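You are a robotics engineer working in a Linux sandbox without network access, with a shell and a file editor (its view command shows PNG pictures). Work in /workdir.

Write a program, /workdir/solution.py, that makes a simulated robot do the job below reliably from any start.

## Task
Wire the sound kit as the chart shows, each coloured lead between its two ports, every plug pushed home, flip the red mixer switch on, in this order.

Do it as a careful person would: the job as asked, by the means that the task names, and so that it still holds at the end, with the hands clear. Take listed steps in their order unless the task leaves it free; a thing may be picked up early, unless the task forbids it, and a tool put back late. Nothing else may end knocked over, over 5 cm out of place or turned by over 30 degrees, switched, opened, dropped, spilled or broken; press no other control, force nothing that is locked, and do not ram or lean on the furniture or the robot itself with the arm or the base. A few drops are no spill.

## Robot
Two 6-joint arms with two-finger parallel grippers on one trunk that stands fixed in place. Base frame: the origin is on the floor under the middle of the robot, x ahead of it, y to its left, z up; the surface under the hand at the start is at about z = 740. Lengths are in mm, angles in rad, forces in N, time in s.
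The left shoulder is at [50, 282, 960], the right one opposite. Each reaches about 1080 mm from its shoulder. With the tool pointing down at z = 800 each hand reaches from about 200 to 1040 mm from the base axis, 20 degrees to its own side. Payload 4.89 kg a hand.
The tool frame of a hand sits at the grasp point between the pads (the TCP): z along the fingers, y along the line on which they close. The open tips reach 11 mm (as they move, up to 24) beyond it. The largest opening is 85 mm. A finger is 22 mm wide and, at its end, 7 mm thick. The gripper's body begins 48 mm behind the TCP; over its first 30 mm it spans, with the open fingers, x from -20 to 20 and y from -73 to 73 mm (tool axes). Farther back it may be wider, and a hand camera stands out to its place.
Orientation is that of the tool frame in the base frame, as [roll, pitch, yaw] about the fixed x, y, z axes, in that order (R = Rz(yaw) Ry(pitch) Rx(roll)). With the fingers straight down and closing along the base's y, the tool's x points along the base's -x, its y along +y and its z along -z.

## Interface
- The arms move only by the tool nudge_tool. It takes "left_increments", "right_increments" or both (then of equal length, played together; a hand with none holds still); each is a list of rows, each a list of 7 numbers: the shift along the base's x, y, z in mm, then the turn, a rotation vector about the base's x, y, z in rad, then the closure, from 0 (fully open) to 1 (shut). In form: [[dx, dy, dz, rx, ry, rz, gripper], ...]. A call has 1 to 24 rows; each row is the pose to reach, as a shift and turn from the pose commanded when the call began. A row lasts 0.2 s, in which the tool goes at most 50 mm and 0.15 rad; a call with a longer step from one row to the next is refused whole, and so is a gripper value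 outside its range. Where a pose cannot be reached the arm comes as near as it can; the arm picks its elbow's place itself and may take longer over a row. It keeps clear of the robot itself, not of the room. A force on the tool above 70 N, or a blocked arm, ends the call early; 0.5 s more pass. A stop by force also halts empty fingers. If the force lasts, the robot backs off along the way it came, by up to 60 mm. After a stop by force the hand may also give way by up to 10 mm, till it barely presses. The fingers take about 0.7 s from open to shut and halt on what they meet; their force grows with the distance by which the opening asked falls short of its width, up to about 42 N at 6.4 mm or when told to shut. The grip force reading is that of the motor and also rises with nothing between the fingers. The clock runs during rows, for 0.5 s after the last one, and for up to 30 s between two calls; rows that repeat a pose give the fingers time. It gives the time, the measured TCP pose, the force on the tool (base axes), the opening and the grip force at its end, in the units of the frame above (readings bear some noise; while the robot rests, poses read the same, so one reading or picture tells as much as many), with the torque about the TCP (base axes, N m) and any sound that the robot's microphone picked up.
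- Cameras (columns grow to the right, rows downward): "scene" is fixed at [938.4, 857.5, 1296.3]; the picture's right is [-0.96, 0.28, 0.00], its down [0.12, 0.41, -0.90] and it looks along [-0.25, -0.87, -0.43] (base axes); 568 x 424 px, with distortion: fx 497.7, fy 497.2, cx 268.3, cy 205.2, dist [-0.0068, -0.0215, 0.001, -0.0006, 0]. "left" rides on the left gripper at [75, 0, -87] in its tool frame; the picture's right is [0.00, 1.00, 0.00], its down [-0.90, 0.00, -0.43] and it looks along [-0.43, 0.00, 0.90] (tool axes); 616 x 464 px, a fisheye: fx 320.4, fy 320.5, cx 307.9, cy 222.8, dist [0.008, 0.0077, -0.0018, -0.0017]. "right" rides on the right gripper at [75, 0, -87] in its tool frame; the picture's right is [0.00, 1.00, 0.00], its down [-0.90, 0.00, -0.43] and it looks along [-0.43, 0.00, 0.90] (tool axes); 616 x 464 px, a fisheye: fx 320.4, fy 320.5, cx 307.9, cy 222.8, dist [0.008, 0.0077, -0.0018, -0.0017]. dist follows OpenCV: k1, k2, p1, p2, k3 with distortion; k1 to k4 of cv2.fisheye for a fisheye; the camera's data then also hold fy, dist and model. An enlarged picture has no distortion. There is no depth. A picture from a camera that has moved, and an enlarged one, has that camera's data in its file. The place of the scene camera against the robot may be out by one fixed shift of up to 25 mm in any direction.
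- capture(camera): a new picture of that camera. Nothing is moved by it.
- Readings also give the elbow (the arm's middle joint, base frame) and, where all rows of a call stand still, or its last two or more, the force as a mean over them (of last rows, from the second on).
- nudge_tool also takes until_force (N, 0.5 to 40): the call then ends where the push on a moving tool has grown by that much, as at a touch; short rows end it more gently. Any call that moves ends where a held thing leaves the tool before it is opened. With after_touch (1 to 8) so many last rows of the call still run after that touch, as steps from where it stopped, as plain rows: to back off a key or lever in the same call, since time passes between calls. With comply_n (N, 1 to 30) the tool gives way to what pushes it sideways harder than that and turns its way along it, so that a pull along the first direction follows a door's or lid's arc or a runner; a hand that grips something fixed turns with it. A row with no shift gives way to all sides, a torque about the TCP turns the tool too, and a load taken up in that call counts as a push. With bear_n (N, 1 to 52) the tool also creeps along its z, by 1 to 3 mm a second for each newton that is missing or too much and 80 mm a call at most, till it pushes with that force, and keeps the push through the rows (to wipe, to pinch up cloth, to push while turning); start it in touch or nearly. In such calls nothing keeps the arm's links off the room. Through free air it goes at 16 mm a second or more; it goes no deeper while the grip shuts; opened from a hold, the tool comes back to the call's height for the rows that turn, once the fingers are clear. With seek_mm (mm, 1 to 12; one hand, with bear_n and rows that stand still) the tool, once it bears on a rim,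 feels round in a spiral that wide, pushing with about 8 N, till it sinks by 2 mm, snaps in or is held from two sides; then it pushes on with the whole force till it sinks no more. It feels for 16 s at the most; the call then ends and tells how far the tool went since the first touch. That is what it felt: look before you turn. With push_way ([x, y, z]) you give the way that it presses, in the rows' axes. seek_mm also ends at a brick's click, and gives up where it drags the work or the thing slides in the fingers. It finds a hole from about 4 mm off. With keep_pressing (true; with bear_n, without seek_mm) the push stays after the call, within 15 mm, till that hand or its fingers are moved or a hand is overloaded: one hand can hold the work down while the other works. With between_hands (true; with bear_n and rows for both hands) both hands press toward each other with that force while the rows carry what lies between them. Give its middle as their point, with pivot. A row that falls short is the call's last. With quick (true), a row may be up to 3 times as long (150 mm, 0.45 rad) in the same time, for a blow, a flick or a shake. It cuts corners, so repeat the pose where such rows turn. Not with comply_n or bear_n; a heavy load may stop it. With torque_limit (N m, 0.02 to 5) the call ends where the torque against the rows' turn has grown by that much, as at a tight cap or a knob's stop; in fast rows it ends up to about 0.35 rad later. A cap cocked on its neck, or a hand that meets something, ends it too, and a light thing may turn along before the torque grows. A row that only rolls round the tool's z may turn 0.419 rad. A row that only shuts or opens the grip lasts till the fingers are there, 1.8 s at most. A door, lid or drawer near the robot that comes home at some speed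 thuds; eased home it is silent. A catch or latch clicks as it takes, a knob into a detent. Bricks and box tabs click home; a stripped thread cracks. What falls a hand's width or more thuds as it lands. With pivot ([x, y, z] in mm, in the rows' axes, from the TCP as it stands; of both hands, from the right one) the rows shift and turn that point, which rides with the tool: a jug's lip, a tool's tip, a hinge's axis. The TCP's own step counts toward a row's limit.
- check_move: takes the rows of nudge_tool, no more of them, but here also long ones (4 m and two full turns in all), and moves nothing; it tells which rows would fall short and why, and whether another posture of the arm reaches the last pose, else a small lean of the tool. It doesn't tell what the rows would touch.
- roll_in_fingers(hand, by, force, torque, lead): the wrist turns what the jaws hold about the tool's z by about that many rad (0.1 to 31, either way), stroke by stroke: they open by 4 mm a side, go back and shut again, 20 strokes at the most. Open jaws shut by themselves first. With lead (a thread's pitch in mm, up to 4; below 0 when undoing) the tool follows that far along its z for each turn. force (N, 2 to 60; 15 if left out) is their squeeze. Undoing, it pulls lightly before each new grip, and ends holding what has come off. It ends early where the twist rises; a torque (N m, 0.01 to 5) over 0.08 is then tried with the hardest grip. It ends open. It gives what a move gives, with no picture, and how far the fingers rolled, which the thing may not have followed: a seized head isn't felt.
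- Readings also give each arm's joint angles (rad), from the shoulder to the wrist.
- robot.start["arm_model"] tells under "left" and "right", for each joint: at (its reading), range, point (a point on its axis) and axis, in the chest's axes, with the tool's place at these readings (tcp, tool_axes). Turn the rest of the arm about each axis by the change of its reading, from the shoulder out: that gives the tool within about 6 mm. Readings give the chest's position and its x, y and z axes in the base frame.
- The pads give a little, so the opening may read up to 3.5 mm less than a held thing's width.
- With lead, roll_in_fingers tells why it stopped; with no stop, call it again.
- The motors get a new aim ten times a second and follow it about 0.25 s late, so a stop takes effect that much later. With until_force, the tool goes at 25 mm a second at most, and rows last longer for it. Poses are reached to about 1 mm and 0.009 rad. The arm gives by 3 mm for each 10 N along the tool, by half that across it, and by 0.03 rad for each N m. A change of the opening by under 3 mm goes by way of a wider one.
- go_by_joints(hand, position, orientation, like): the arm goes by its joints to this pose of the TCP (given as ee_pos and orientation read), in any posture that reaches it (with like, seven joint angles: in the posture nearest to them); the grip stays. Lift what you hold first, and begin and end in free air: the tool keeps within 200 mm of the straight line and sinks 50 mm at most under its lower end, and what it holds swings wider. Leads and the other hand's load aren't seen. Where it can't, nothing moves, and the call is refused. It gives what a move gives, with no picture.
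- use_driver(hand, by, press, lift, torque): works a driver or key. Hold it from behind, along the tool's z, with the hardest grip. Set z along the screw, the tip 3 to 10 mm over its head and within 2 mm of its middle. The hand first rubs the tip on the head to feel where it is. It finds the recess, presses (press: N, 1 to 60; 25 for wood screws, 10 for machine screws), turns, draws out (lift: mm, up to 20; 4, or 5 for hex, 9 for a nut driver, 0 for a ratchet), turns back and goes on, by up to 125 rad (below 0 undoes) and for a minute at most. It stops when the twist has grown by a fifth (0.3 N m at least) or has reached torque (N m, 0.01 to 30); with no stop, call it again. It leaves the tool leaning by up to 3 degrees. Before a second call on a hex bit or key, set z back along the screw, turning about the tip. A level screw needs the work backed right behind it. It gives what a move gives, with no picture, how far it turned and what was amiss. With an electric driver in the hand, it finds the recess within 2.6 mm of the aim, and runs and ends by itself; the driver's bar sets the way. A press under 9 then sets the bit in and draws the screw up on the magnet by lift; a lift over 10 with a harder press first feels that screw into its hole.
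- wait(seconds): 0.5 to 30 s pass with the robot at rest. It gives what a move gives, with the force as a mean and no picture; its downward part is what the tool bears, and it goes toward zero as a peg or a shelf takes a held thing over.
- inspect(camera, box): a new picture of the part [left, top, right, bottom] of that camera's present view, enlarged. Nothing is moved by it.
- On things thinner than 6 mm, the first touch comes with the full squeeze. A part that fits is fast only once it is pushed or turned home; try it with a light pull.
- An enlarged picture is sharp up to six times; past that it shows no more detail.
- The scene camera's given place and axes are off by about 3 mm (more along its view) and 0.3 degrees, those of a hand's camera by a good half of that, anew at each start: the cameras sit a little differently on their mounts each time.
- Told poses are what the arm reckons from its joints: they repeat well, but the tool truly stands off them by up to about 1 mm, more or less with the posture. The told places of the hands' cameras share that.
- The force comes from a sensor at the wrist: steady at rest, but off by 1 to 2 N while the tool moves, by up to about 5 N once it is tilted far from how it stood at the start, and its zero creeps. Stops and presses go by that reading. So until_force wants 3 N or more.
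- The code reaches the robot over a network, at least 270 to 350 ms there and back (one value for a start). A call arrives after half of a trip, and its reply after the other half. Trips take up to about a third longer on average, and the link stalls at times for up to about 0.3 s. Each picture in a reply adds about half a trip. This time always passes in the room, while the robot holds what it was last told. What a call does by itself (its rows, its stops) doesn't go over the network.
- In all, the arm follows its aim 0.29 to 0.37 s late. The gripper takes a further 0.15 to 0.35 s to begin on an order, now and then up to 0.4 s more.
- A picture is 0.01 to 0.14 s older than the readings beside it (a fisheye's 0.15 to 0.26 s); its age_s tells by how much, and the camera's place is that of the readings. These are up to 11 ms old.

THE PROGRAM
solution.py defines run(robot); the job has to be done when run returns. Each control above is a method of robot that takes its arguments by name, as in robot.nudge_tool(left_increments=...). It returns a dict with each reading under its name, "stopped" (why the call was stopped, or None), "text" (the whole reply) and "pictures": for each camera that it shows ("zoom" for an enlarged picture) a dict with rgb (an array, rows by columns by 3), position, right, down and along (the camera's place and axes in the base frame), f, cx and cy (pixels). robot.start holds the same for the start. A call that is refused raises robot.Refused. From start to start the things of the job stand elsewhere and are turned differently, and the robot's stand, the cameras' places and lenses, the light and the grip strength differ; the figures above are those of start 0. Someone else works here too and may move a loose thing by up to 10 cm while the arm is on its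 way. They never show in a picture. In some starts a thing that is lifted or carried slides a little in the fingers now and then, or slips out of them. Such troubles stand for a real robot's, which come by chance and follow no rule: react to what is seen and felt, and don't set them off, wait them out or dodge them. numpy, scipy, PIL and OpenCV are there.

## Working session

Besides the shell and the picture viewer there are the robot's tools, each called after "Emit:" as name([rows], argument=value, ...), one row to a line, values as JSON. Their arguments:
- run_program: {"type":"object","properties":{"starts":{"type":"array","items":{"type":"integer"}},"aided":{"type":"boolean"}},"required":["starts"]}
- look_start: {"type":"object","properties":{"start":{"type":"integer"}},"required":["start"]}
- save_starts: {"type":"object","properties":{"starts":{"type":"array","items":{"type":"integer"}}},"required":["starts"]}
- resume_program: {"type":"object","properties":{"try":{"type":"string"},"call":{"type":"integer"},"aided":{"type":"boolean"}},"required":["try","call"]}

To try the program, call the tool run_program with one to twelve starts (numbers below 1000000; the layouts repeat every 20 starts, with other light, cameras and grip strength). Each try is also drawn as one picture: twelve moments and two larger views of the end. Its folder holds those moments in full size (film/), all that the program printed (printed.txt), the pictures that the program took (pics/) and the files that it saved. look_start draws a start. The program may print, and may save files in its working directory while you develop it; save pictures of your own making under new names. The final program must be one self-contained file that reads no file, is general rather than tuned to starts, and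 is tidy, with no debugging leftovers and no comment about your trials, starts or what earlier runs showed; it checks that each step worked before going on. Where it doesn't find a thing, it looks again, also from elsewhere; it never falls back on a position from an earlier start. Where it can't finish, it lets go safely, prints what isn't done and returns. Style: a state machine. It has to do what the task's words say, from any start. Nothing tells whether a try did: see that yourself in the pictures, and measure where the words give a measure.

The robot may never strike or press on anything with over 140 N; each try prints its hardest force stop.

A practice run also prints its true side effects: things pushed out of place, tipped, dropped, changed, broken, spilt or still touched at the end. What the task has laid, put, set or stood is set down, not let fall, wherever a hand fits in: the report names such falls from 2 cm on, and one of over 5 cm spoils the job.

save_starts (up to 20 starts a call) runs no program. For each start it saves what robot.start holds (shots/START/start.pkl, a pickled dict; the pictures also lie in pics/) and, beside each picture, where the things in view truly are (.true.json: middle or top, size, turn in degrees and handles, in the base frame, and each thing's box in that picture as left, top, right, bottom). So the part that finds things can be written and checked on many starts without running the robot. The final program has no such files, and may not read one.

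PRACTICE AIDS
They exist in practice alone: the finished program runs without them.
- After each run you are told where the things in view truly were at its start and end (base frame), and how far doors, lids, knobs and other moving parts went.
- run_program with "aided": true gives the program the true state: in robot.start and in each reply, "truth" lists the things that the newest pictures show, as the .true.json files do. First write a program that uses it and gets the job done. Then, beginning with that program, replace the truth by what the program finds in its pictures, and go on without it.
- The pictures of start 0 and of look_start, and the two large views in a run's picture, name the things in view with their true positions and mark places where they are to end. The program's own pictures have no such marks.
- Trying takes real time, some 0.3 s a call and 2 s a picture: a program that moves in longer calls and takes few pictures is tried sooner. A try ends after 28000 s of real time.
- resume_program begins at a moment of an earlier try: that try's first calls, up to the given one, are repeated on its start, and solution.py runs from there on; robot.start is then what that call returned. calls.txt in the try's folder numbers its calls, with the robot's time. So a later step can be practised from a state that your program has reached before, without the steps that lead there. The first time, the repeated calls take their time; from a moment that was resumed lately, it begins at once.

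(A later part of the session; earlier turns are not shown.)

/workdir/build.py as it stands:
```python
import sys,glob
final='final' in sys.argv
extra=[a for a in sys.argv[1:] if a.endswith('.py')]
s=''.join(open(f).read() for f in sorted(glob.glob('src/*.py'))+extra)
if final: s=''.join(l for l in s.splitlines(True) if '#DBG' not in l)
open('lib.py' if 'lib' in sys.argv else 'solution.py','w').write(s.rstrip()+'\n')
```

```bash
cd /workdir && cat src/a_head.py src/b_view.py src/c_kit.py
```

```text
"""Wire the sound kit as its chart shows, then rock the red mixer switch on.

The left hand does the work and its camera does the looking. Lengths are in mm.
The kit's frame has its origin on the board under the first port, with u along
the row of ports, n into the devices and z up.
"""
import collections
import itertools
import pickle  #DBG

import cv2
import numpy as np
from scipy import ndimage, optimize
from scipy.spatial.transform import Rotation

def log(*a): print(*a, file=open('log.txt', 'a')) if __name__ != 'lib' else print(*a)  #DBG
np.set_printoptions(suppress=True, linewidth=200)  #DBG
UP = np.array([0.0, 0.0, 1.0])
BOARD_Z = 749.0                 # first guess only: the ports give the true height

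# The kit: radio, mixer, recorder and timecode box, with their ports from left to right.
PORT_U = np.array([0, 50, 120, 162, 210, 258, 300, 366, 412, 458, 504, 582], float)
PORT_DEVICE = np.array([0, 0, 1, 1, 1, 1, 1, 2, 2, 2, 2, 3])
PORT_HEIGHT = 32.0
RING_RADIUS = 9.2

# A plug is a black boot, a coloured body and a metal pin.
BOOT, BODY, BOOT_RADIUS = 10.0, 30.0, 3.65
RADIUS = dict(red=7.0, yellow=7.0, white=7.0, green=7.0, blue=6.0, orange=6.0)
PIN = dict(red=30.0, yellow=30.0, white=30.0, green=30.0, blue=14.0, orange=14.0)

# Shares of red, green and blue, on the scale where the board's wood is grey.
WOOD = np.array([0.41, 0.346, 0.244])
TINT = dict(red=(0.608, 0.182, 0.210), yellow=(0.448, 0.455, 0.097),
            white=(0.267, 0.312, 0.421), green=(0.163, 0.542, 0.295),
            blue=(0.113, 0.213, 0.674), orange=(0.548, 0.327, 0.125))
# How far a tint has to be from white, and from wood, to count as that colour.
LEAST_TINT = dict(red=(0.1, 0.1), yellow=(0.22, 0.15), green=(0.1, 0.08), blue=(0.1, 0.21),
                  orange=(0.22, 0.15))


def unit(v):
    return v / np.linalg.norm(v, axis=-1, keepdims=True)


def ramp(values, zero, one):
    return np.clip((values - zero) / (one - zero), 0, 1)


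def turn(vector):
    return Rotation.from_rotvec(vector).as_matrix()


def level_axes(ahead):
    """Rows: to the right, ahead and up, for a level direction."""
    ahead = unit(ahead * [1, 1, 0])
    return np.array([np.cross(ahead, UP), ahead, UP])


def tool_axes(ahead, tilt):
    """Fingers down and leaning ahead by tilt degrees, with the camera behind them."""
    right, ahead, _ = level_axes(ahead)
    return turn(right * np.radians(tilt)) @ np.array([-ahead, -right, -UP]).T


class Frame:
    def __init__(self, origin, axes):
        self.origin, self.axes = np.array(origin, float), axes

    def world(self, local):
        return self.origin + np.asarray(local, float) @ self.axes

    def local(self, world):
        return (world - self.origin) @ self.axes.T


def grid(*ranges):
    """Points of a grid, from (first, last, step) or one value along each axis."""
    ticks = [np.arange(r[0], r[1] + 1e-6, r[2]) if np.ndim(r) else [r] for r in ranges]
    return np.stack(np.meshgrid(*ticks, indexing="ij"), -1).squeeze()


# ---------------------------------------------------------------- pictures

class View:
    """One picture with its camera's model."""

    def __init__(self, picture, wood=WOOD):
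        self.rgb = np.asarray(picture["rgb"], np.float32) / (3 * wood).astype(np.float32)
        self.position = np.array(picture["position"], float)
        axes = np.array([picture["right"], picture["down"], picture["along"]], float)
        left, _, right = np.linalg.svd(axes)
        self.axes = left @ right
        self.focal = np.array([picture["f"], picture.get("fy", picture["f"])])
        self.centre = np.array([picture["cx"], picture["cy"]])
        self.fisheye = picture.get("model") == "fisheye"
        self.dist = np.array(picture.get("dist", np.zeros(4)), float)
        self.tool = None

    def remount(self, shift_and_turn):
        """Correct the camera's place by a shift and a turn in its own axes."""
        self.position = self.position + shift_and_turn[:3] @ self.axes
        self.axes = turn(shift_and_turn[3:]).T @ self.axes

    def pixels_of(self, seen):
        """Pixels of points that are given in the camera's axes."""
        side = np.hypot(seen[..., 0], seen[..., 1]) + 1e-9
        if self.fisheye:
            angle = np.arctan2(side, seen[..., 2])
            off = angle * np.polyval([*self.dist[3::-1], 1], angle ** 2)
        else:
            off = side / np.maximum(seen[..., 2], 1e-3)
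            off = off * np.polyval([*self.dist[1::-1], 1], np.minimum(off, 1) ** 2)
        return seen[..., :2] * (off / side)[..., None] * self.focal + self.centre

    def project(self, points):
        return self.pixels_of((points - self.position) @ self.axes.T)

    def at_pixels(self, pixels, image=None):
        """The picture, or a map of its size, at these pixels; zero outside."""
        image = self.rgb if image is None else image
        flat = np.clip(pixels, -9, 9999).reshape(-1, 2).astype(np.float32)
        padded = np.resize(flat, (len(flat) // 1000 + 1, 1000, 2))
        values = cv2.remap(image, padded, None, cv2.INTER_LINEAR)
        values = values.reshape(-1, *image.shape[2:])[:len(flat)]
        return values.reshape(*pixels.shape[:-1], *image.shape[2:])

    def sample(self, points, image=None):
        return self.at_pixels(self.project(points), image)

    def onto_level(self, points, z):
        """Where the rays through these points meet a level plane."""
        rays = points - self.position
        return self.position + rays * ((z - self.position[2]) / rays[..., 2:])


def tint_of(rgb):
    return (rgb + 1.0) / (rgb.sum(-1, keepdims=True) + 3.0)


def likeness(rgb, colour):
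    """How much each pixel looks like a lead's colour, from 0 to 1."""
    tint, pure = tint_of(rgb), np.array(TINT[colour], np.float32)
    white, wood = np.array(TINT["white"], np.float32), np.full(3, 1 / 3, np.float32)
    if colour == "white":
        along = (tint - wood) @ (white - wood) / np.sum((white - wood) ** 2)
        off = np.linalg.norm(tint - white, axis=-1)
        return ramp(along, 0.3, 0.7) * ramp(off, 0.11, 0.07) * ramp(rgb.mean(-1), 18, 30)
    # Sheen moves a colour toward the white of the lamps or toward the board's wood.
    best = 0
    for pale, least in zip((white, wood), LEAST_TINT[colour]):
        hue = unit(pure - pale)
        along = (tint - pale) @ hue
        off = np.linalg.norm(tint - pale - along[..., None] * hue, axis=-1)
        best = np.maximum(best, ramp(along, least - 0.03, least + 0.03)
                          * ramp(off - 0.17 * along, 0.037, 0.007))
    return best


def yellowness(rgb):
    """High on the ports' rings, low on all the devices' faces."""
    return rgb @ np.array([0.68, 0.58, -0.87], np.float32) / np.sqrt(rgb.mean(-1) + 20)


# ---------------------------------------------------------------- the kit

def guess_kit(views):
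    """A rough frame of the kit from its board: the patch of wood on which leads lie."""
    points = grid((100, 1300, 3), (-750, 750, 3), BOARD_Z)
    wood, leads = 0, 0
    for view in views:
        rgb = cv2.GaussianBlur(view.rgb, (0, 0), 1)
        light = rgb.mean(-1) > 0.4 * np.percentile(rgb.mean(-1), 95)
        plain = np.linalg.norm(tint_of(rgb) - 1 / 3, axis=-1) < 0.055
        wood = wood + view.sample(points, (light & plain).astype(np.float32))
        for colour in ("green", "blue", "yellow"):
            leads = leads + view.sample(points, likeness(view.rgb, colour) * light)
    wood = ndimage.uniform_filter((wood > 1.5).astype(float), 7) > 0.6
    patches, count = ndimage.label(wood)
    if not count:
        return None
    near = ndimage.maximum_filter(patches, 7)
    board = points[patches == 1 + ndimage.sum(leads, near, range(1, count + 1)).argmax()]
    middle, size, angle = cv2.minAreaRect(board[:, :2].astype(np.float32))
    if not (400 < max(size) < 900 and 150 < min(size) < 450):
        return None
    angle = np.radians(angle + 90 * (size[0] > size[1]))
    middle, across = np.append(middle, BOARD_Z), np.array([np.cos(angle), np.sin(angle), 0])
    frame = Frame(middle, level_axes(across * np.sign(across @ middle)))
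    return Frame(frame.world([-PORT_U[-1] / 2, 132, 0]), frame.axes)


def match_ports(view, guess):
    """The kit's frame from the pattern of rings in a view, or None."""
    points = guess.world(grid((-250, 830, 1), 0, (-90, 150, 1)))
    radii = np.linalg.norm(grid((-14, 14, 1), (-14, 14, 1)), axis=-1)
    ring = ((radii > 3.5) & (radii < RING_RADIUS)).astype(np.float32)
    face = np.pad(yellowness(view.sample(points)), 14, mode="edge")
    score = cv2.matchTemplate(face, ring, cv2.TM_CCOEFF_NORMED)
    score *= cv2.matchTemplate(face, ring - ring.mean(), cv2.TM_CCORR) > 0.4 * ring.sum()
    peaks = (score == ndimage.maximum_filter(score, 15)) & (score > 0.5)
    rings = points[peaks][np.argsort(-score[peaks])[:30]]
    rings = view.onto_level(rings, guess.origin[2] + PORT_HEIGHT)[:, :2] @ [1, 1j]
    best, best_count = None, 7
    for a, b in itertools.permutations(rings, 2):
        for i, j in itertools.combinations(range(len(PORT_U)), 2):
            way = (b - a) / (PORT_U[j] - PORT_U[i])
            if j - i < 4 or abs(way - guess.axes[0, :2] @ [1, 1j]) > 0.5 or abs(abs(way) - 1) > 0.1:
                continue
            gaps = abs((a + way * (PORT_U - PORT_U[i]))[:, None] - rings)
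            hit = gaps.min(1) < 4
            if hit.sum() > best_count:
                best, best_count = (PORT_U[hit], rings[gaps.argmin(1)[hit]]), hit.sum()
    if best is None:
        return None
    way, first = np.polyfit(*best, 1)
    first = np.array([first.real, first.imag, guess.origin[2] + PORT_HEIGHT])
    first = view.position + (first - view.position) / abs(way)
    return Frame(first - PORT_HEIGHT * UP, level_axes(np.array([-way.imag, way.real, 0])))


def find_ring(view, expected, axes, least=0.7, reach=6):
    """The middle of a port's ring in the plane of the face; None if too little of it shows."""
    face = Frame(expected, axes[[0, 2]])
    image = cv2.GaussianBlur(yellowness(view.rgb), (0, 0), 0.7 if view.fisheye else 1.2)
    angles = np.linspace(0, 2 * np.pi, 60, endpoint=False)
    spokes = np.stack([np.cos(angles), np.sin(angles)], -1)
    shifts = grid((-reach, reach, 0.75), (-reach, reach, 0.75)).reshape(-1, 1, 2)
    inner, outer = (view.sample(face.world(shifts + spokes * r), image)
                    for r in (RING_RADIUS - 1, RING_RADIUS + 1))
    middle = shifts[np.clip(inner - outer, 0, 2).sum(1).argmax(), 0]
    radii = RING_RADIUS + np.arange(-2, 2, 0.1)
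    rays = view.sample(face.world(middle + spokes[:, None] * radii[:, None]), image)
    drop = ndimage.gaussian_filter1d(-np.gradient(rays, 0.1, axis=1), 2, axis=1)
    edges = middle + spokes * radii[drop.argmax(1), None]
    edges = edges[rays[:, :8].mean(1) - rays[:, -8:].mean(1) > 0.6]
    if len(edges) < least * len(spokes):
        return None

    def misfit(x):
        return np.append(np.linalg.norm(edges - x[:2], axis=1) - x[2], x[2] - RING_RADIUS)

    fit = optimize.least_squares(misfit, [*middle, RING_RADIUS], loss="cauchy", f_scale=0.15)
    if np.sum(abs(fit.fun) < 0.4) < least * len(spokes):
        return None
    return face.world(fit.x[:2])


def locate_port(view, kit, expected, least):
    """Where a port is now, or None. A device may slide, but it keeps its height."""
    for reach in (6, 18):
        ring = find_ring(view, expected, kit.axes, least, reach)
        if ring is not None:
            return view.onto_level(ring, expected[2])
    return None


def adjust_kit(views, kit):
    """Fit the kit's frame, each port's place and the camera's mount to rings in many views."""
    rings = []
    for index, view in enumerate(views):
        for port, u in enumerate(PORT_U):
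            expected = kit.world([u, 0, PORT_HEIGHT])
            sight = expected - view.position
            if np.linalg.norm(sight) < 330 and unit(sight) @ kit.axes[1] > 0.45:
                middle = find_ring(view, expected, kit.axes)
                if middle is not None:
                    rings.append((index, port, view.axes @ unit(middle - view.position)))
    if len(rings) < 15 or len({PORT_DEVICE[ring[1]] for ring in rings}) < 4:
        return None
    which, port, seen = (np.array(column) for column in zip(*rings))
    positions = np.array([view.position for view in views])[which]
    axes = np.array([view.axes for view in views])[which]
    # Mount shift and turn, kit shift and turn, each device's play, each view's arm error.
    spread = np.concatenate([[2.0, 2.0, 4.0], [0.003] * 3, [20.0] * 3, [0.05], [0.7, 0.7, 0.003] * 4,
                             [0.2] * 3 * len(views)])

    def unpack(x):
        x = x * spread
        frame = Frame(kit.origin + x[6:9], kit.axes @ turn(x[9] * UP).T)
        play = x[10:22].reshape(4, 3)[PORT_DEVICE]
        lever = PORT_U - (np.bincount(PORT_DEVICE, PORT_U) / np.bincount(PORT_DEVICE))[PORT_DEVICE]
        ports = np.stack([PORT_U + play[:, 0], play[:, 1] + play[:, 2] * lever,
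                          np.full(len(PORT_U), PORT_HEIGHT)], -1)
        return x[:6], frame, frame.world(ports), x[22:].reshape(-1, 3)

    def misfit(x):
        mount, _, ports, errors = unpack(x)
        sight = np.einsum("kij,kj->ki", axes, ports[port] - positions - errors[which]) - mount[:3]
        return np.append((unit(sight @ turn(mount[3:])) - seen) / 0.0007, x)

    fit = optimize.least_squares(misfit, np.zeros(len(spread)), loss="soft_l1", f_scale=2.0)
    log('  adjust', len(rings), np.std(fit.fun[:3 * len(rings)]).round(2), (fit.x * spread)[:6].round(4))  #DBG
    if np.median(abs(fit.fun[:3 * len(rings)])) > 2:
        return None
    return unpack(fit.x)[:3]


def wood_tint(view, kit):
    """The board's colour in this light, as shares of red, green and blue."""
    rgb = view.sample(kit.world(grid((0, 580, 5), (-180, -30, 5), 0))).reshape(-1, 3) * WOOD
    return np.median(tint_of(rgb[rgb.sum(1) >= np.median(rgb.sum(1))]), 0)


def read_chart(view, kit):
    """The two ports that each colour joins in the chart's diagram, or None.

    Its lines leave the twelve ports at the kit's own spacing. The white line does not stand
    out on the paper: it joins the two ports that no coloured line leaves.
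    """
    colours = [colour for colour in TINT if colour != "white"]
    gaps = list(itertools.combinations(range(len(PORT_U)), 2))
    wall, votes = grid((-50, 630, 0.5), 250, (-20, 400, 1)), collections.Counter()
    for slant in (0, -0.02, 0.02):
        rgb = view.sample(kit.world(wall + slant * wall[..., :1] * UP))
        paint = np.array([likeness(rgb, colour) for colour in colours]) * (rgb.mean(-1) > 8)
        paint = ndimage.uniform_filter(paint, (1, 3, 3))
        for row in np.moveaxis(paint, 2, 0):
            stubs = []
            for colour, line in zip(colours, row):
                runs = [run for run, in ndimage.find_objects(ndimage.label(line > 0.4)[0])]
                stubs += [((run.start + run.stop) / 2, colour) for run in runs
                          if run.stop - run.start < 20]
            if sorted(colour for _, colour in stubs) != sorted(colours * 2):
                continue
            places, order = zip(*sorted(stubs))
            misfits = [np.polyfit(places, np.delete(PORT_U, gap), 2, full=True)[1][0]
                       for gap in gaps]
            if min(misfits) < 150:
                order = list(order)
                for port in gaps[np.argmin(misfits)]:
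                    order.insert(port, "white")
                votes[tuple(order)] += 1
    log('  chart', votes)  #DBG
    if not votes or max(votes.values()) < max(3, 0.8 * sum(votes.values())):
        return None
    return list(votes.most_common(1)[0][0])


def find_rocker(views, kit):
    """The middle of the mixer's red rocker and how it rises to the right, or None."""
    local = grid((100, 330, 1.2), (10, 90, 1.2), (68, 105, 1.2))
    seen = [view.sample(kit.world(local)) for view in views]
    red = [likeness(rgb, "red") * rgb[..., 0] for rgb in seen]
    solid = np.all([paint > max(0.4 * np.percentile(paint, 99.5), 15) for paint in red], 0)
    blobs, count = ndimage.label(solid)
    if not count:
        return None
    points = local[blobs == 1 + np.bincount(blobs[solid] - 1).argmax()]
    log('  rocker', len(points), points.mean(0).round(1), points.min(0).round(1), points.max(0).round(1), np.polyfit(points[:, 0], points[:, 2], 1)[0].round(3))  #DBG
    if not 20 < np.ptp(points[:, 0]) < 45:
        return None
    return kit.world(points.mean(0)), np.polyfit(points[:, 0], points[:, 2], 1)[0]
```

```bash
cd /workdir && cat src/d_plug.py src/e_hand.py; cat tmp/faults.py; cat mkresume.py; cat dbg.py
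```

```text
# ---------------------------------------------------------------- plugs and leads

class Plug:
    """A plug's pose: the point where its pin leaves the body, and the way it points."""

    def __init__(self, colour, front, way):
        self.colour, self.front, self.way = colour, np.array(front, float), unit(way)
        self.radius, self.pin = RADIUS[colour], PIN[colour]

    def at(self, along):
        return self.front + np.multiply.outer(along, self.way)

    def frame(self):
        right = unit(np.cross(self.way, UP))
        return Frame(self.front, np.array([right, self.way, np.cross(right, self.way)]))

    def shifted(self, along, pitch):
        """This plug slid along its axis and rocked about the middle of the grip."""
        way = np.array([0, np.cos(pitch), np.sin(pitch)])
        return Plug(self.colour, [0, along - 20, 0] + 20 * way, way).out_of(self.frame())

    def into(self, frame):
        return Plug(self.colour, frame.local(self.front), frame.axes @ self.way)

    def out_of(self, frame):
        return Plug(self.colour, frame.world(self.front), self.way @ frame.axes)

    def distance(self, points, first=-BODY - BOOT, last=0.0):
        along = np.clip((points - self.front) @ self.way, first, last)
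        return np.linalg.norm(points - self.at(along), axis=-1)


def lead_place(view, kit, colour):
    """About where along the row a lead lies."""
    local = grid((-40, 640, 2), (-190, -30, 2), 4)
    paint = likeness(view.sample(kit.world(local)), colour)
    cord = np.maximum(paint - ndimage.grey_opening(paint, 11), 0).sum(1)
    return local[ndimage.gaussian_filter1d(cord, 20, mode="constant").argmax(), 0, 0]


def spot_plugs(view, kit, colour, hidden):
    """What looks like a lying plug of this colour, as (score, plug), the best first."""
    radius = RADIUS[colour]
    points = kit.world(grid((-150, 740, 1.5), (-380, 0, 1.5), radius))
    rgb = view.sample(points)
    paint = likeness(rgb, colour)
    for plug in hidden:
        paint[plug_shadow(view, plug, points)] = 0
    light = rgb.mean(-1)
    dark = np.clip(1.4 - 2 * light / (cv2.blur(light, (15, 15)) + 1), 0, 1)
    offsets = grid((-39, 39, 1.5), (-39, 39, 1.5))
    angles, scores = np.radians(np.arange(0, 360, 10)), []
    for angle in angles:
        along = offsets @ [np.sin(angle), np.cos(angle)]
        side = abs(offsets @ [np.cos(angle), -np.sin(angle)])
        body, flanks, nose, boot, cord = ((part / part.sum()).astype(np.float32) for part in (
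            (abs(along) < 14) & (side < radius - 0.5),
            (abs(along) < 14) & (abs(side - radius - 5) < 2),
            (abs(along - 24) < 4) & (side < radius),
            (abs(along + 22) < 3) & (side < 3),
            (abs(along + 34) < 5) & (side < 2.5)))
        score = cv2.filter2D(paint, -1, body - 0.6 * flanks - 0.4 * nose - 0.2 * boot)
        ends = cv2.filter2D(dark, -1, boot) + cv2.filter2D(paint, -1, cord)
        scores.append(score * (0.6 + 0.25 * ends))
    best, angle = np.max(scores, 0), angles[np.argmax(scores, 0)]
    peaks = np.argwhere((best == ndimage.maximum_filter(best, 15)) & (best > 0.3))
    plugs = []
    for i, j in sorted(peaks, key=lambda peak: -best[tuple(peak)])[:4]:
        way = np.array([np.sin(angle[i, j]), np.cos(angle[i, j]), 0]) @ kit.axes
        plugs.append((best[i, j], Plug(colour, points[i, j] + way * BODY / 2, way)))
        log('   spot', colour, kit.local(plugs[-1][1].front).round(), np.degrees(angle[i, j]).round(), best[i, j].round(2))  #DBG
    return plugs


def plug_shadow(view, plug, points):
    """Which of these points of a level plane lie behind the plug's body in the view."""
    return plug.distance(view.onto_level(points, plug.front[2]), -BODY - 4, 8) < plug.radius + 6


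def outline(plug, eye):
    """Points on the body's outline as seen from eye, in its own frame, and the way out at each."""
    x, along, z = plug.frame().local(eye)
    facing, half = np.arctan2(z, x), np.arccos(min(plug.radius / np.hypot(x, z), 1))
    sight = np.array([x, along, z])

    def rim(angles, radius, place):
        return np.stack([radius * np.cos(angles), place + 0 * angles, radius * np.sin(angles)], -1)

    points, outward = [], []
    for angle in (facing - half, facing + half):
        places = np.linspace(2 - BODY, -2, 12)
        points.append(rim(np.full(12, angle), plug.radius, places))
        outward.append(rim(np.full(12, angle), 1, 0))
    arc = np.linspace(-1.15, 1.15, 13)
    for place, end in ((0, 1), (-BODY, -1)):
        end_shows = (along - place) * end > 0
        angles = facing + (np.pi + arc[abs(arc) > 0.6] if end_shows else arc)
        points.append(rim(angles, plug.radius - 0.2, place - 0.1 * end))
        normal = np.cross(sight - points[-1], rim(angles + np.pi / 2, 1, 0))
        outward.append(unit(normal) * np.sign(normal[:, 1:2] * end + 1e-9))
        if end_shows and end < 0:
            points.append(rim(facing + arc[2:-2], BOOT_RADIUS, place))
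            normal = np.cross(sight - points[-1], rim(facing + arc[2:-2] + np.pi / 2, 1, 0))
            outward.append(-unit(normal) * np.sign(normal[:, 1:2] + 1e-9))
    return np.vstack(points), np.vstack(outward)


def find_edges(view, plug, reach):
    """Points of the outline, whether each shows an edge within reach, that edge and its normal."""
    frame = plug.frame()
    points, outward = outline(plug, view.position)
    step, margin = 0.1, 20
    ticks = np.arange(-reach - margin * step, reach + (margin + 0.5) * step, step)
    across = unit(np.cross(outward, points - frame.local(view.position)))
    rays = points[:, None] + ticks[:, None] * outward[:, None]
    rgb = np.mean([view.sample(frame.world(rays + shift * across[:, None]))
                   for shift in (-0.4, -0.2, 0, 0.2, 0.4)], 0)
    slope = np.linalg.norm(ndimage.gaussian_filter1d(np.sqrt(rgb + 4), 2, 1, order=1), axis=-1)
    slope = slope[:, margin:-margin] / step
    paint = ndimage.uniform_filter1d(likeness(rgb, plug.colour), 12, 1)
    border = paint[:, margin - 13:-margin - 13] * (1 - 0.85 * paint[:, margin + 11:11 - margin])
    peak = slope == ndimage.maximum_filter1d(slope, 7, 1)
    peak[:, [0, -1]] = False
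    boot = np.hypot(points[:, 0], points[:, 2]) < BOOT_RADIUS + 0.1
    light = ndimage.uniform_filter1d(rgb[boot].max(-1), 8, 1)
    peak[boot] &= light[:, margin + 8:8 - margin] < 0.55 * light[:, margin - 8:-margin - 8]
    score = peak * (slope > 0.5) * np.sqrt(np.minimum(slope, 3)) * (border + 0.25 / reach ** 2)
    edge = ticks[margin + score.argmax(1)]
    return (points, score.max(1) > 0.2, frame.world(points + edge[:, None] * outward),
            outward @ frame.axes)


def fit_plug(views, start, spread, reach=5.0, held=False):
    """The plug's pose from its outline, and the share of it that the pictures bear out.

    spread: how far it may be from start to the right, ahead, up, in yaw and in pitch.
    Between the pads only the ends of the body show.
    """
    base, spread, x = start.frame(), np.array(spread, float), np.zeros(5)

    def posed(x):
        right, ahead, up, yaw, pitch = x * spread
        way = np.array([np.sin(yaw) * np.cos(pitch), np.cos(yaw) * np.cos(pitch), np.sin(pitch)])
        middle = np.array([right, ahead - BODY / 2, up])
        return Plug(start.colour, middle + way * BODY / 2, way).out_of(base)

    for reach in (reach, reach * 0.6, 1.6, 1.1, 0.9):
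        parts = [find_edges(view, posed(x), reach) for view in views]
        eyes = np.vstack([np.tile(view.position, (len(part[0]), 1))
                          for view, part in zip(views, parts)])
        points, found, edges, outward = (np.concatenate(column) for column in zip(*parts))
        ends = (points[:, 1] > -1) | (points[:, 1] < 1 - BODY)
        found &= ends | (not held)
        sight = unit(edges - eyes)
        normals = unit(outward - sight * np.sum(outward * sight, 1, keepdims=True))

        def gaps(x):
            return np.sum((posed(x).frame().world(points) - edges) * normals, 1)

        def misfit(x):
            gap = gaps(x)[found] / (0.15 + 0.12 * reach)
            return np.append(np.sign(gap) * np.sqrt(np.log1p(gap ** 2)), x)

        x = optimize.least_squares(misfit, x, max_nfev=15).x
    plug, agree = posed(x), found & (abs(gaps(x)) < 0.45)
    skin = plug.frame().world(grid((-3, 3, 3), (4 - BODY, -3, 2), plug.radius - 1))
    painted = np.mean([likeness(view.sample(skin), plug.colour) for view in views])
    return plug, min(agree[ends].mean(), 1 if held else agree[~ends].mean(), 2 * painted)


def fit_held_plug(view, expected):
    """The plug between the pads, where it was gripped or wherever it has slid, and its share."""
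    plug, share = fit_plug([view], expected, [1.2, 1.2, 0.5, 0.01, 0.03], 2, held=True)
    if share < 0.8:
        fits = [fit_plug([view], expected.shifted(along, pitch), [1.2, 4, 2, 0.01, 0.12], 3.5, True)
                for along in (0, -5, 5, -10, 10) for pitch in (0, -0.2, 0.2)]
        slid = max(fits, key=lambda fit: fit[1] - np.linalg.norm(fit[0].at(20) - expected.at(20)) / 200)
        if slid[1] >= 0.8:
            return slid
    return plug, share


def lead_caught(view, plug):
    """Whether another lead lies on the held plug, between the pads."""
    rgb = view.sample(plug.frame().world(grid((-5, 5, 0.5), (-27, -10, 0.5), plug.radius)))
    own = likeness(rgb, plug.colour)
    log('  caught', view.index, max(np.mean(likeness(rgb, colour) - own > 0.5) for colour in TINT).round(2))  #DBG
    return any(np.mean(likeness(rgb, colour) - own > 0.5) > 0.12 for colour in TINT)


def pale_ground(view, distance):
    """Where the picture shows broad white or grey, against which a white lead is lost."""
    small = cv2.resize(view.rgb, None, fx=0.25, fy=0.25, interpolation=cv2.INTER_AREA)
    tint = tint_of(small)
    size = int(18 * view.focal[0] / distance / 4) | 1
    disc = cv2.getStructuringElement(cv2.MORPH_ELLIPSE, (size, size))
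    pale = cv2.morphologyEx((tint[..., 2] - tint[..., 0] > 0.04).astype(np.float32),
                            cv2.MORPH_OPEN, disc)
    return cv2.resize(cv2.dilate(pale, np.ones((5, 5))), view.rgb.shape[1::-1])


def find_clutter(views, plug, board_z):
    """Points around a plug where all views, the first from above, show another lead."""
    local = grid((-56, 56, 2), (-110, 44, 2), (3, 41, 2)).reshape(-1, 3)
    points = Frame([*plug.front[:2], board_z], level_axes(plug.way)).world(local)
    seen = [view.sample(points) for view in views]
    solid = np.zeros(len(points), bool)
    for colour in TINT:
        like = [likeness(rgb, colour) for rgb in seen]
        if colour == "white":
            pale = [view.sample(points, pale_ground(view, np.linalg.norm(view.position - plug.front)))
                    for view in views]
            like = [like[0] - pale[0], *np.maximum(like[1:], pale[1:])]
        shown = np.min(like, 0) > 0.4
        if colour == plug.colour:
            shown &= (abs(local[:, 0]) > plug.radius + 6) & (local[:, 1] > -BODY - BOOT)
        solid |= shown
    return points[solid & (plug.distance(points, -BODY - BOOT, plug.pin) > plug.radius + 2)]


def crowding(clutter, point, axes, opening):
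    """How much clutter the open fingers meet on their way down to a pose."""
    along, across, _ = abs(Frame(point, axes.T).local(clutter)).T
    return np.sum((along < 13) & (across < opening / 2 + 7))


def plan_landing(plug, clutter, point, axes, least_slide):
    """How far behind the grip the fingers come down clear of other leads, and how wide open."""
    ahead = level_axes(plug.way)[1]

    def cost(plan):
        slide, opening = plan
        return (crowding(clutter, point - slide * ahead, axes, opening)
                + 0.1 * crowding(clutter, point, axes, opening) + 0.15 * slide - 0.8 * opening)

    openings = 2 * plug.radius + 13, 2 * plug.radius + 8
    return min(itertools.product(range(least_slide, 55, 3), openings), key=cost)


def covered_length(plug, clutter):
    """How far a plug has to be drawn back to come out from under other leads."""
    across, along, _ = plug.frame().local(clutter).T
    over = along[(abs(across) < plug.radius + 2) & (along > -BODY - BOOT) & (along < plug.pin)]
    return min(plug.pin + 6 - np.percentile(over, 10), 70) if len(over) > 12 else 0.0


def gap_to_face(view, kit, port, colour):
    """How far the plug in a port stands off the face, and that plug (None if it isn't seen)."""
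    ring = locate_port(view, kit, port, 0.35)
    face = port if ring is None else ring
    fits = []
    for out in (0, 7, 14, 21):
        start = Plug(colour, face - out * kit.axes[1], kit.axes[1])
        fits.append(fit_plug([view], start, [1, 3, 0.2, 0.02, 0.01], 4))
        if fits[-1][1] > 0.6:
            break
    plug, share = max(fits, key=lambda fit: fit[1])
    gap = (face - plug.front) @ kit.axes[1]
    log(f'  gap #{view.index} {colour} {gap:.1f} share {share:.2f} ring', None if ring is None else (kit.axes @ (face - port)).round(1))  #DBG
    return gap, (plug if share > 0.35 else None)


# ---------------------------------------------------------------- the hand

class Hand:
    """One arm, with the pose that it was last told kept in step with its readings."""

    def __init__(self, robot, side):
        self.robot, self.side, self.sounds = robot, side, ""
        self.read(robot.start)
        self.aim, self.aim_axes, self.opening = self.position, self.axes, min(self.width, 85.0)
        camera, tool = View(robot.start["pictures"][side]), Frame(self.position, self.axes.T)
        self.camera = Frame(tool.local(camera.position), camera.axes @ self.axes)
        self.lens, self.mount_error, self.wood = camera, np.zeros(6), WOOD

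    def read(self, reply):
        self.position = np.array(reply[self.side + "_ee_pos"], float)
        self.axes = Rotation.from_euler("xyz", reply[self.side + "_orientation"]).as_matrix()
        self.force = np.array(reply[self.side + "_wrist_force"], float)
        self.width = reply[self.side + "_grip_width"]
        self.sounds += "".join(line for line in reply["text"].splitlines() if "heard" in line)
        self.reply = reply  #DBG

    def rows(self, poses):
        """The argument that stands for poses of (position, axes, opening) in a call."""
        rows = [[*(position - self.aim), *Rotation.from_matrix(axes @ self.aim_axes.T).as_rotvec(),
                 1 - opening / 85] for position, axes, opening in poses]
        return {self.side + "_increments": np.array(rows).tolist()}

    def send(self, poses, **options):
        """Play poses; False if the call was stopped."""
        reply = self.robot.nudge_tool(**self.rows(poses), **options)
        self.read(reply)
        CALLS[0] += 1  #DBG
        self.aim, self.aim_axes, self.opening = poses[-1]
        if reply["stopped"]:
            self.aim, self.aim_axes = self.position, self.axes
            if not options: log('  STOP', reply["stopped"])  #DBG
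        elif np.linalg.norm(self.force) < 4:
            lag = Rotation.from_matrix(self.axes @ self.aim_axes.T).as_rotvec()
            if np.linalg.norm(self.position - self.aim) > 2: log('  LAG', (self.position - self.aim).round(1))  #DBG
            part = 1.0 if np.linalg.norm(self.position - self.aim) > 5 else 0.3
            self.aim = self.aim + part * (self.position - self.aim)
            self.aim_axes = turn(part * lag) @ self.aim_axes
        return not reply["stopped"]

    def move(self, *path, opening=None, step=35.0, rest=2, **options):
        """Go through points, or pairs of point and axes; False if stopped on the way."""
        opening = self.opening if opening is None else opening
        poses, last, last_axes = [], self.aim, self.aim_axes
        for goal in path or [self.aim]:
            point, point_axes = goal if isinstance(goal, tuple) else (goal, last_axes)
            twist = Rotation.from_matrix(point_axes @ last_axes.T).as_rotvec()
            count = int(max(np.linalg.norm(point - last) / step,
                            np.linalg.norm(twist) / min(0.14, step / 150))) + 1
            poses += [(last + (point - last) * part, turn(twist * part) @ last_axes, opening)
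                      for part in np.arange(1, count + 1) / count]
            last, last_axes = point, point_axes
        poses += [poses[-1]] * rest
        return all(self.send(poses[i:i + 24], **options) for i in range(0, len(poses), 24))

    def can_reach(self, point, axes):
        reply = self.robot.check_move(**self.rows([(point, axes, self.opening)]))
        return "fall short" not in reply["text"]

    def tool(self):
        return Frame(self.position, self.axes.T)

    def grip(self, opening):
        return self.move(opening=opening, rest=4)

    def seek(self, way, force):
        self.send([(self.aim, self.aim_axes, self.opening)] * 3, bear_n=force, seek_mm=5,
                  push_way=way.tolist())
        self.aim, self.aim_axes = self.position, self.axes

    def look(self, at=None, half=80):
        """A picture from the hand's camera; enlarged about a point if one is given."""
        if at is None:
            reply = self.robot.capture(camera=self.side)
        else:
            seen = self.camera.local(self.tool().local(at))
            size = np.array(self.lens.rgb.shape[1::-1])
            x, y = np.clip(self.lens.pixels_of(seen), half, size - half).astype(int).tolist()
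            reply = self.robot.inspect(camera=self.side,
                                       box=[x - half, y - half, x + half, y + half])
        picture = reply["pictures"][self.side if at is None else "zoom"]
        view = View(picture, self.wood)
        axes = self.camera.axes.T @ view.axes
        view.tool = Frame(view.position - self.camera.origin @ axes, axes)
        view.remount(self.mount_error)
        view.index = len(PICS); CALLS[0] += 1  #DBG
        PICS.append(dict(picture=picture, wood=self.wood, mount=self.mount_error, tool=(view.tool.origin, axes), state=TAG[0], truth=reply.get('truth')))  #DBG
        return view


PICS, TAG, CALLS = [], [''], [0]  #DBG

# practice harness: injects faults to exercise the recovery states
SEED = 0
KINDS = ['drop', 'slide', 'miss3', 'miss7', 'early', 'moved', 'drop', 'drop', 'moved', None, None, None]
class Faulty(Job):
    def __init__(self, robot):
        super().__init__(robot)
        self.rng = np.random.default_rng(int(abs(robot.start['left_ee_pos'][0]) * 1000) + SEED)
        self.plan = dict(enumerate(self.rng.permutation(np.array(KINDS, object))))
    def fault(self, *kinds):
        kind = self.plan.get(self.port)
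        if kind in kinds:
            del self.plan[self.port]; log('  FAULT', kind, self.port)
            return kind
    def carry(self):
        hand, rng = self.hand, self.rng
        kind = self.fault('drop', 'slide', 'moved')
        if kind == 'slide':
            self.held = self.held.out_of(hand.tool()).shifted(rng.uniform(-7, 7), rng.uniform(-0.2, 0.2)).into(hand.tool())
        if kind == 'drop':
            send, frac = hand.send, rng.uniform(0.25, 0.95)
            def cut(poses, **o):
                hand.send = send
                send(poses[:max(2, int(len(poses) * frac))], **o)
                hand.reply['stopped'] = 'injected'
                hand.grip(30); hand.grip(0); hand.reply['stopped'] = 'injected'
                return False
            hand.send = cut
        if kind == 'moved':
            state = super().carry()
            u = np.clip(self.kit.local(self.plug.front)[0] + rng.uniform(-70, 70), -10, 600)
            hand.move(hand.aim + 25 * UP, (self.kit.world([u, rng.uniform(-150, -90), 75]), self.facing(rng.uniform(-70, 70))), step=20, until_force=4)
            return self.lay_down
        return super().carry()
    def enter_port(self):
        kind = self.fault('miss3', 'miss7')
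        if kind:
            a = self.rng.uniform(0, 6.28)
            self.held.front = self.held.front + int(kind[-1]) * (np.cos(a) * self.kit.axes[0] + np.sin(a) * UP) @ self.hand.axes
        return super().enter_port()
    def push_home(self):
        if self.fault('early'):
            self.hand.move(self.hand.aim + self.kit.axes[1] * self.rng.uniform(0, self.plug.pin - 13), step=3)
            self.let_go()
            return self.check_plug
        return super().push_home()
def run(robot):
    job = Faulty(robot)
    try: job.run()
    finally: pickle.dump(PICS, open('out.pkl', 'wb')); pickle.dump({k: (v.origin, v.axes) if k == 'kit' and v else v for k, v in dict(kit=job.kit, ports=job.ports, mount=job.hand.mount_error, wood=job.hand.wood, wiring=job.wiring, order=job.order).items()}, open('state.pkl', 'wb'))
"""mkresume.py RUN STATE PORT home... : builds solution.py that starts in STATE with the kit of RUN."""
import sys,subprocess,os
subprocess.run('python3 build.py lib',shell=True)
from dbg import *
run,state,port=sys.argv[1:4]; home=[int(a) for a in sys.argv[4:] if a.isdigit()]
if os.path.exists(f'runs/{run}/state.pkl'): S=pickle.load(open(f'runs/{run}/state.pkl','rb'))
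else:
    P=load(run); p=[p for p in P if 'kit' in p][-1]; kit=Frame(*p['kit'])
    S=dict(kit=p['kit'],ports=kit.world(np.array([[u,0,32] for u in PORT_U])),mount=p['mount'],wood=p['wood'],
      wiring=['red','yellow','red','yellow','blue','white','green','blue','white','green','orange','orange'],order=['orange','white','yellow','red','blue','green'])
L=lambda a: f'np.array({np.array(a).tolist()})'
open('tmp/resume.py','w').write(f'''
class Resumed:
    def __init__(self, robot):
        self.r = robot; self.start = dict(robot.start, pictures=robot.capture(camera='left')['pictures'])
    def __getattr__(self, k): return getattr(self.r, k)
def run(robot):
    job = Job(Resumed(robot))
    job.kit = Frame({L(S['kit'][0])}, {L(S['kit'][1])}); job.ports = {L(S['ports'])}
    job.hand.mount_error = {L(S['mount'])}; job.hand.wood = {L(S['wood'])}
    job.wiring = {S['wiring']}; job.order = {S['order']}
    job.places = dict(yellow=15, white=127, red=239, orange=351, blue=463, green=575)
    job.home = set({home}); job.snapped = set({home}); job.port = {port}
    job.park_right_hand = job.{state}
    if 'hook' in globals(): hook(job)
    try: job.run()
    finally: pickle.dump(PICS, open('out.pkl', 'wb'))
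''')
subprocess.run('python3 build.py '+' '.join(a for a in sys.argv[4:] if a.endswith('.py'))+' tmp/resume.py',shell=True)
import sys; sys.path.insert(0,'/workdir')
from lib import *
from PIL import Image
np.set_printoptions(linewidth=200,suppress=True)
def load(run):
    P=pickle.load(open(f'/workdir/runs/{run}/out.pkl','rb'))
    return P
def vw(p):
    v=View(p['picture'],p['wood']); v.remount(p['mount']); v.tool=Frame(*p['tool']); return v
def img(p,gain=None):
    im=p['picture']['rgb'].astype(np.float32)
    if gain: im=255*(im/255)**gain
    return np.ascontiguousarray(im.clip(0,255).astype(np.uint8))
def dots(im,px,c,r=1):
    for x,y in px.reshape(-1,2):
        if abs(x)<5000 and abs(y)<5000: cv2.circle(im,(int(round(x*8)),int(round(y*8))),r*8,c,-1,cv2.LINE_AA,3)
def sheet(ims,out,cols=4,scale=0.6,labels=None):
    h=max(i.shape[0] for i in ims); w=max(i.shape[1] for i in ims)
    M=np.zeros((h*((len(ims)+cols-1)//cols),w*cols,3),np.uint8)
    for k,i in enumerate(ims):
        i=i.copy()
        if labels: cv2.putText(i,str(labels[k]),(4,22),0,0.7,(0,255,255),2)
        M[k//cols*h:k//cols*h+i.shape[0],k%cols*w:k%cols*w+i.shape[1]]=i
    Image.fromarray(cv2.resize(M,None,fx=scale,fy=scale,interpolation=cv2.INTER_AREA)).save(out)
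if __name__=='__main__':
    P=load(sys.argv[1]); idx=[int(a) for a in sys.argv[4:]]
    sheet([img(P[i],0.7) for i in idx],'/workdir/tmp/m.png',int(sys.argv[2]),float(sys.argv[3]),[f"{i} {P[i]['state']}" for i in idx])
def kit_of(P):
    import io,contextlib
    with contextlib.redirect_stdout(io.StringIO()):
        vs=[View(p['picture'],p['wood']) for p in P if p['state']=='find_kit']
        if 'kit' in P[-1] and P[-1]['kit'] is not None: return Frame(*P[-1]['kit'])
def show_fit(p,plug,reach=1.0,crop=130):
    v=vw(p); im=img(p,0.7); im=cv2.resize(im,None,fx=2,fy=2,interpolation=cv2.INTER_CUBIC)
    pts,found,edges,_=find_edges(v,plug,reach)
    f=lambda q: v.project(q)*2+0.5
    dots(im,f(plug.frame().world(pts)),(0,255,255),1)
    dots(im,f(edges[found]),(255,0,255),2); dots(im,f(edges[~found]),(255,0,0),1)
    x,y=f(plug.at(-12)).astype(int); c=crop*2
    im=np.pad(im,((c,c),(c,c),(0,0))); return np.ascontiguousarray(im[y:y+2*c,x:x+2*c])
```

```bash
cd /workdir && sed -n 1,90p runs/018_start14/log.txt | cut -c1-200; grep -n "" runs/018_start14/calls.txt | sed -n 25,60p | cut -c1-260
```

```text
0 park_right_hand None 0 0
0 find_board None 0 1
0 find_ports None 0 1
7 measure_kit None 1 3
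  adjust 24 0.23 [ 0.8765 -0.9618  2.0506 -0.0002 -0.0009 -0.0005]
  places {'red': np.float64(238.0), 'yellow': np.float64(12.0), 'white': np.float64(122.0), 'green': np.float64(582.0), 'blue': np.float64(466.0), 'orange': np.float64(348.0)}
28 read_chart None 8 16
  chart Counter({('red', 'yellow', 'red', 'yellow', 'blue', 'white', 'green', 'blue', 'white', 'green', 'orange', 'orange'): 57})
33 choose_plug None 9 18
   spot orange [325. -62.   6.] 0.0 1.04
   spot orange [376. -62.   6.] 0.0 0.99
   spot orange [ 372. -135.    6.] 190.0 0.43
   spot orange [ 331. -135.    6.] 170.0 0.37
39 measure_plug 11 10 20
  lying #12 orange [376.9 -63.5   5.8] yaw -0.2 pitch 0.5 share 0.96
49 grasp 11 13 26
  plan (0, 25.0) hits 0 direct 0
  grip 12.1 [-0.3  0.   0.7]
60 carry 11 13 29
  FAULT drop 11
  carried 0 0.0 [-0.4 -0.5  0.6] STOP injected
74 lay_down 11 13 32
78 follow_kit 11 13 34
  kit moved 0.2
81 choose_plug 11 14 36
   spot orange [538. -58.   6.] 30.0 0.99
   spot orange [319. -64.   6.] 320.0 0.92
   spot orange [ 367. -120.    6.] 140.0 0.4
   spot orange [ 499. -118.    6.] 220.0 0.36
84 measure_plug 11 15 38
  lying #17 orange [536.3 -59.5   6.1] yaw 29.5 pitch 0.6 share 0.93
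95 grasp 11 18 44
  plan (9, 20.0) hits 0 direct 40
  blocked [-0.1 -0.3  1.7] [-0.5 -0.3  4. ]
  grip 0.0 [-1.3  1.6  7.4]
106 lay_down 11 18 48
  LAG [0.  0.5 3.5]
110 follow_kit 11 18 50
  kit moved 0.7
115 choose_plug 11 19 53
   spot orange [538. -57.   6.] 30.0 1.01
   spot orange [319. -64.   6.] 320.0 0.91
   spot orange [ 367. -120.    6.] 140.0 0.41
   spot orange [ 499. -118.    6.] 220.0 0.39
118 measure_plug 11 20 55
  lying #22 orange [536.8 -58.4   5.8] yaw 29.7 pitch 0.6 share 0.85
128 grasp 11 23 61
  plan (9, 20.0) hits 0 direct 44
  blocked [-0.1  0.1  0.5] [-0.4 -0.8  4. ]
  grip 0.0 [-1.1  1.3  7.6]
139 lay_down 11 23 65
  LAG [0.4 0.5 3.3]
144 follow_kit 11 23 67
  kit moved 0.4
148 choose_plug 11 24 70
   spot orange [540. -55.   6.] 30.0 1.02
   spot orange [319. -64.   6.] 320.0 0.9
   spot orange [ 499. -118.    6.] 220.0 0.4
   spot orange [ 367. -120.    6.] 140.0 0.4
151 measure_plug 11 25 72
  lying #27 orange [537.7 -58.1   6.1] yaw 30.1 pitch 0.6 share 0.92
162 grasp 11 28 78
  plan (21, 20.0) hits 0 direct 68
  blocked [0.2 0.  0.3] [-0.  -1.2  4.8]
  grip 0.0 [-1.6  1.2  5.5]
173 lay_down 11 28 82
  LAG [0.3 0.2 2.4]
178 follow_kit 11 28 84
  kit moved 0.4
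182 choose_plug 11 29 87
   spot orange [540. -55.   6.] 30.0 1.02
   spot orange [319. -64.   6.] 320.0 0.91
   spot orange [ 367. -120.    6.] 140.0 0.4
   spot orange [ 500. -117.    6.] 220.0 0.4
185 measure_plug 11 30 89
  lying #32 orange [538.4 -57.1   6.1] yaw 30.0 pitch 0.6 share 0.96
196 grasp 11 33 95
  plan (36, 20.0) hits 0 direct 78
  blocked [0.7 0.2 1.1] [-0.4 -1.1  5.1]
  grip 0.0 [-1.1  1.2  5.4]
208 lay_down 11 33 99
  LAG [0.2 0.3 2.6]
213 follow_kit 11 33 101
  kit moved 0.1
217 choose_plug 11 34 104
   spot orange [540. -55.   6.] 30.0 1.03
   spot orange [319. -64.   6.] 320.0 0.91
   spot orange [ 367. -120.    6.] 140.0 0.42
   spot orange [ 499. -117.    6.] 220.0 0.4
220 measure_plug 11 35 106
25:25 49.3 s nudge_tool
26:26 49.6 s inspect
27:27 50.5 s check_move
28:28 53.0 s nudge_tool
29:29 57.0 s nudge_tool
30:30 59.5 s nudge_tool
31:31 68.6 s nudge_tool
32:32 71.0 s nudge_tool
33:33 73.6 s nudge_tool
34:34 76.0 s nudge_tool
35:35 77.8 s nudge_tool
36:36 80.8 s nudge_tool
37:37 81.2 s capture
38:38 84.3 s nudge_tool
39:39 84.6 s capture
40:40 89.0 s nudge_tool
41:41 89.4 s inspect
42:42 92.0 s nudge_tool
43:43 92.3 s inspect
44:44 94.7 s nudge_tool
45:45 95.0 s inspect
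46:46 96.0 s check_move
47:47 97.8 s nudge_tool
48:48 101.8 s nudge_tool
49:49 103.3 s nudge_tool
50:50 105.8 s nudge_tool
51:51 108.6 s nudge_tool
52:52 110.4 s nudge_tool
53:53 111.8 s nudge_tool
54:54 114.6 s nudge_tool
55:55 115.0 s capture
56:56 118.1 s nudge_tool
57:57 118.5 s capture
58:58 122.4 s nudge_tool
59:59 122.8 s inspect
60:60 125.4 s nudge_tool
```

```bash
cd /workdir && python3 build.py lib && python3 dbg.py 018_start14 3 0.55 14 15 16 17 19 22
```

```text
(no output)
```

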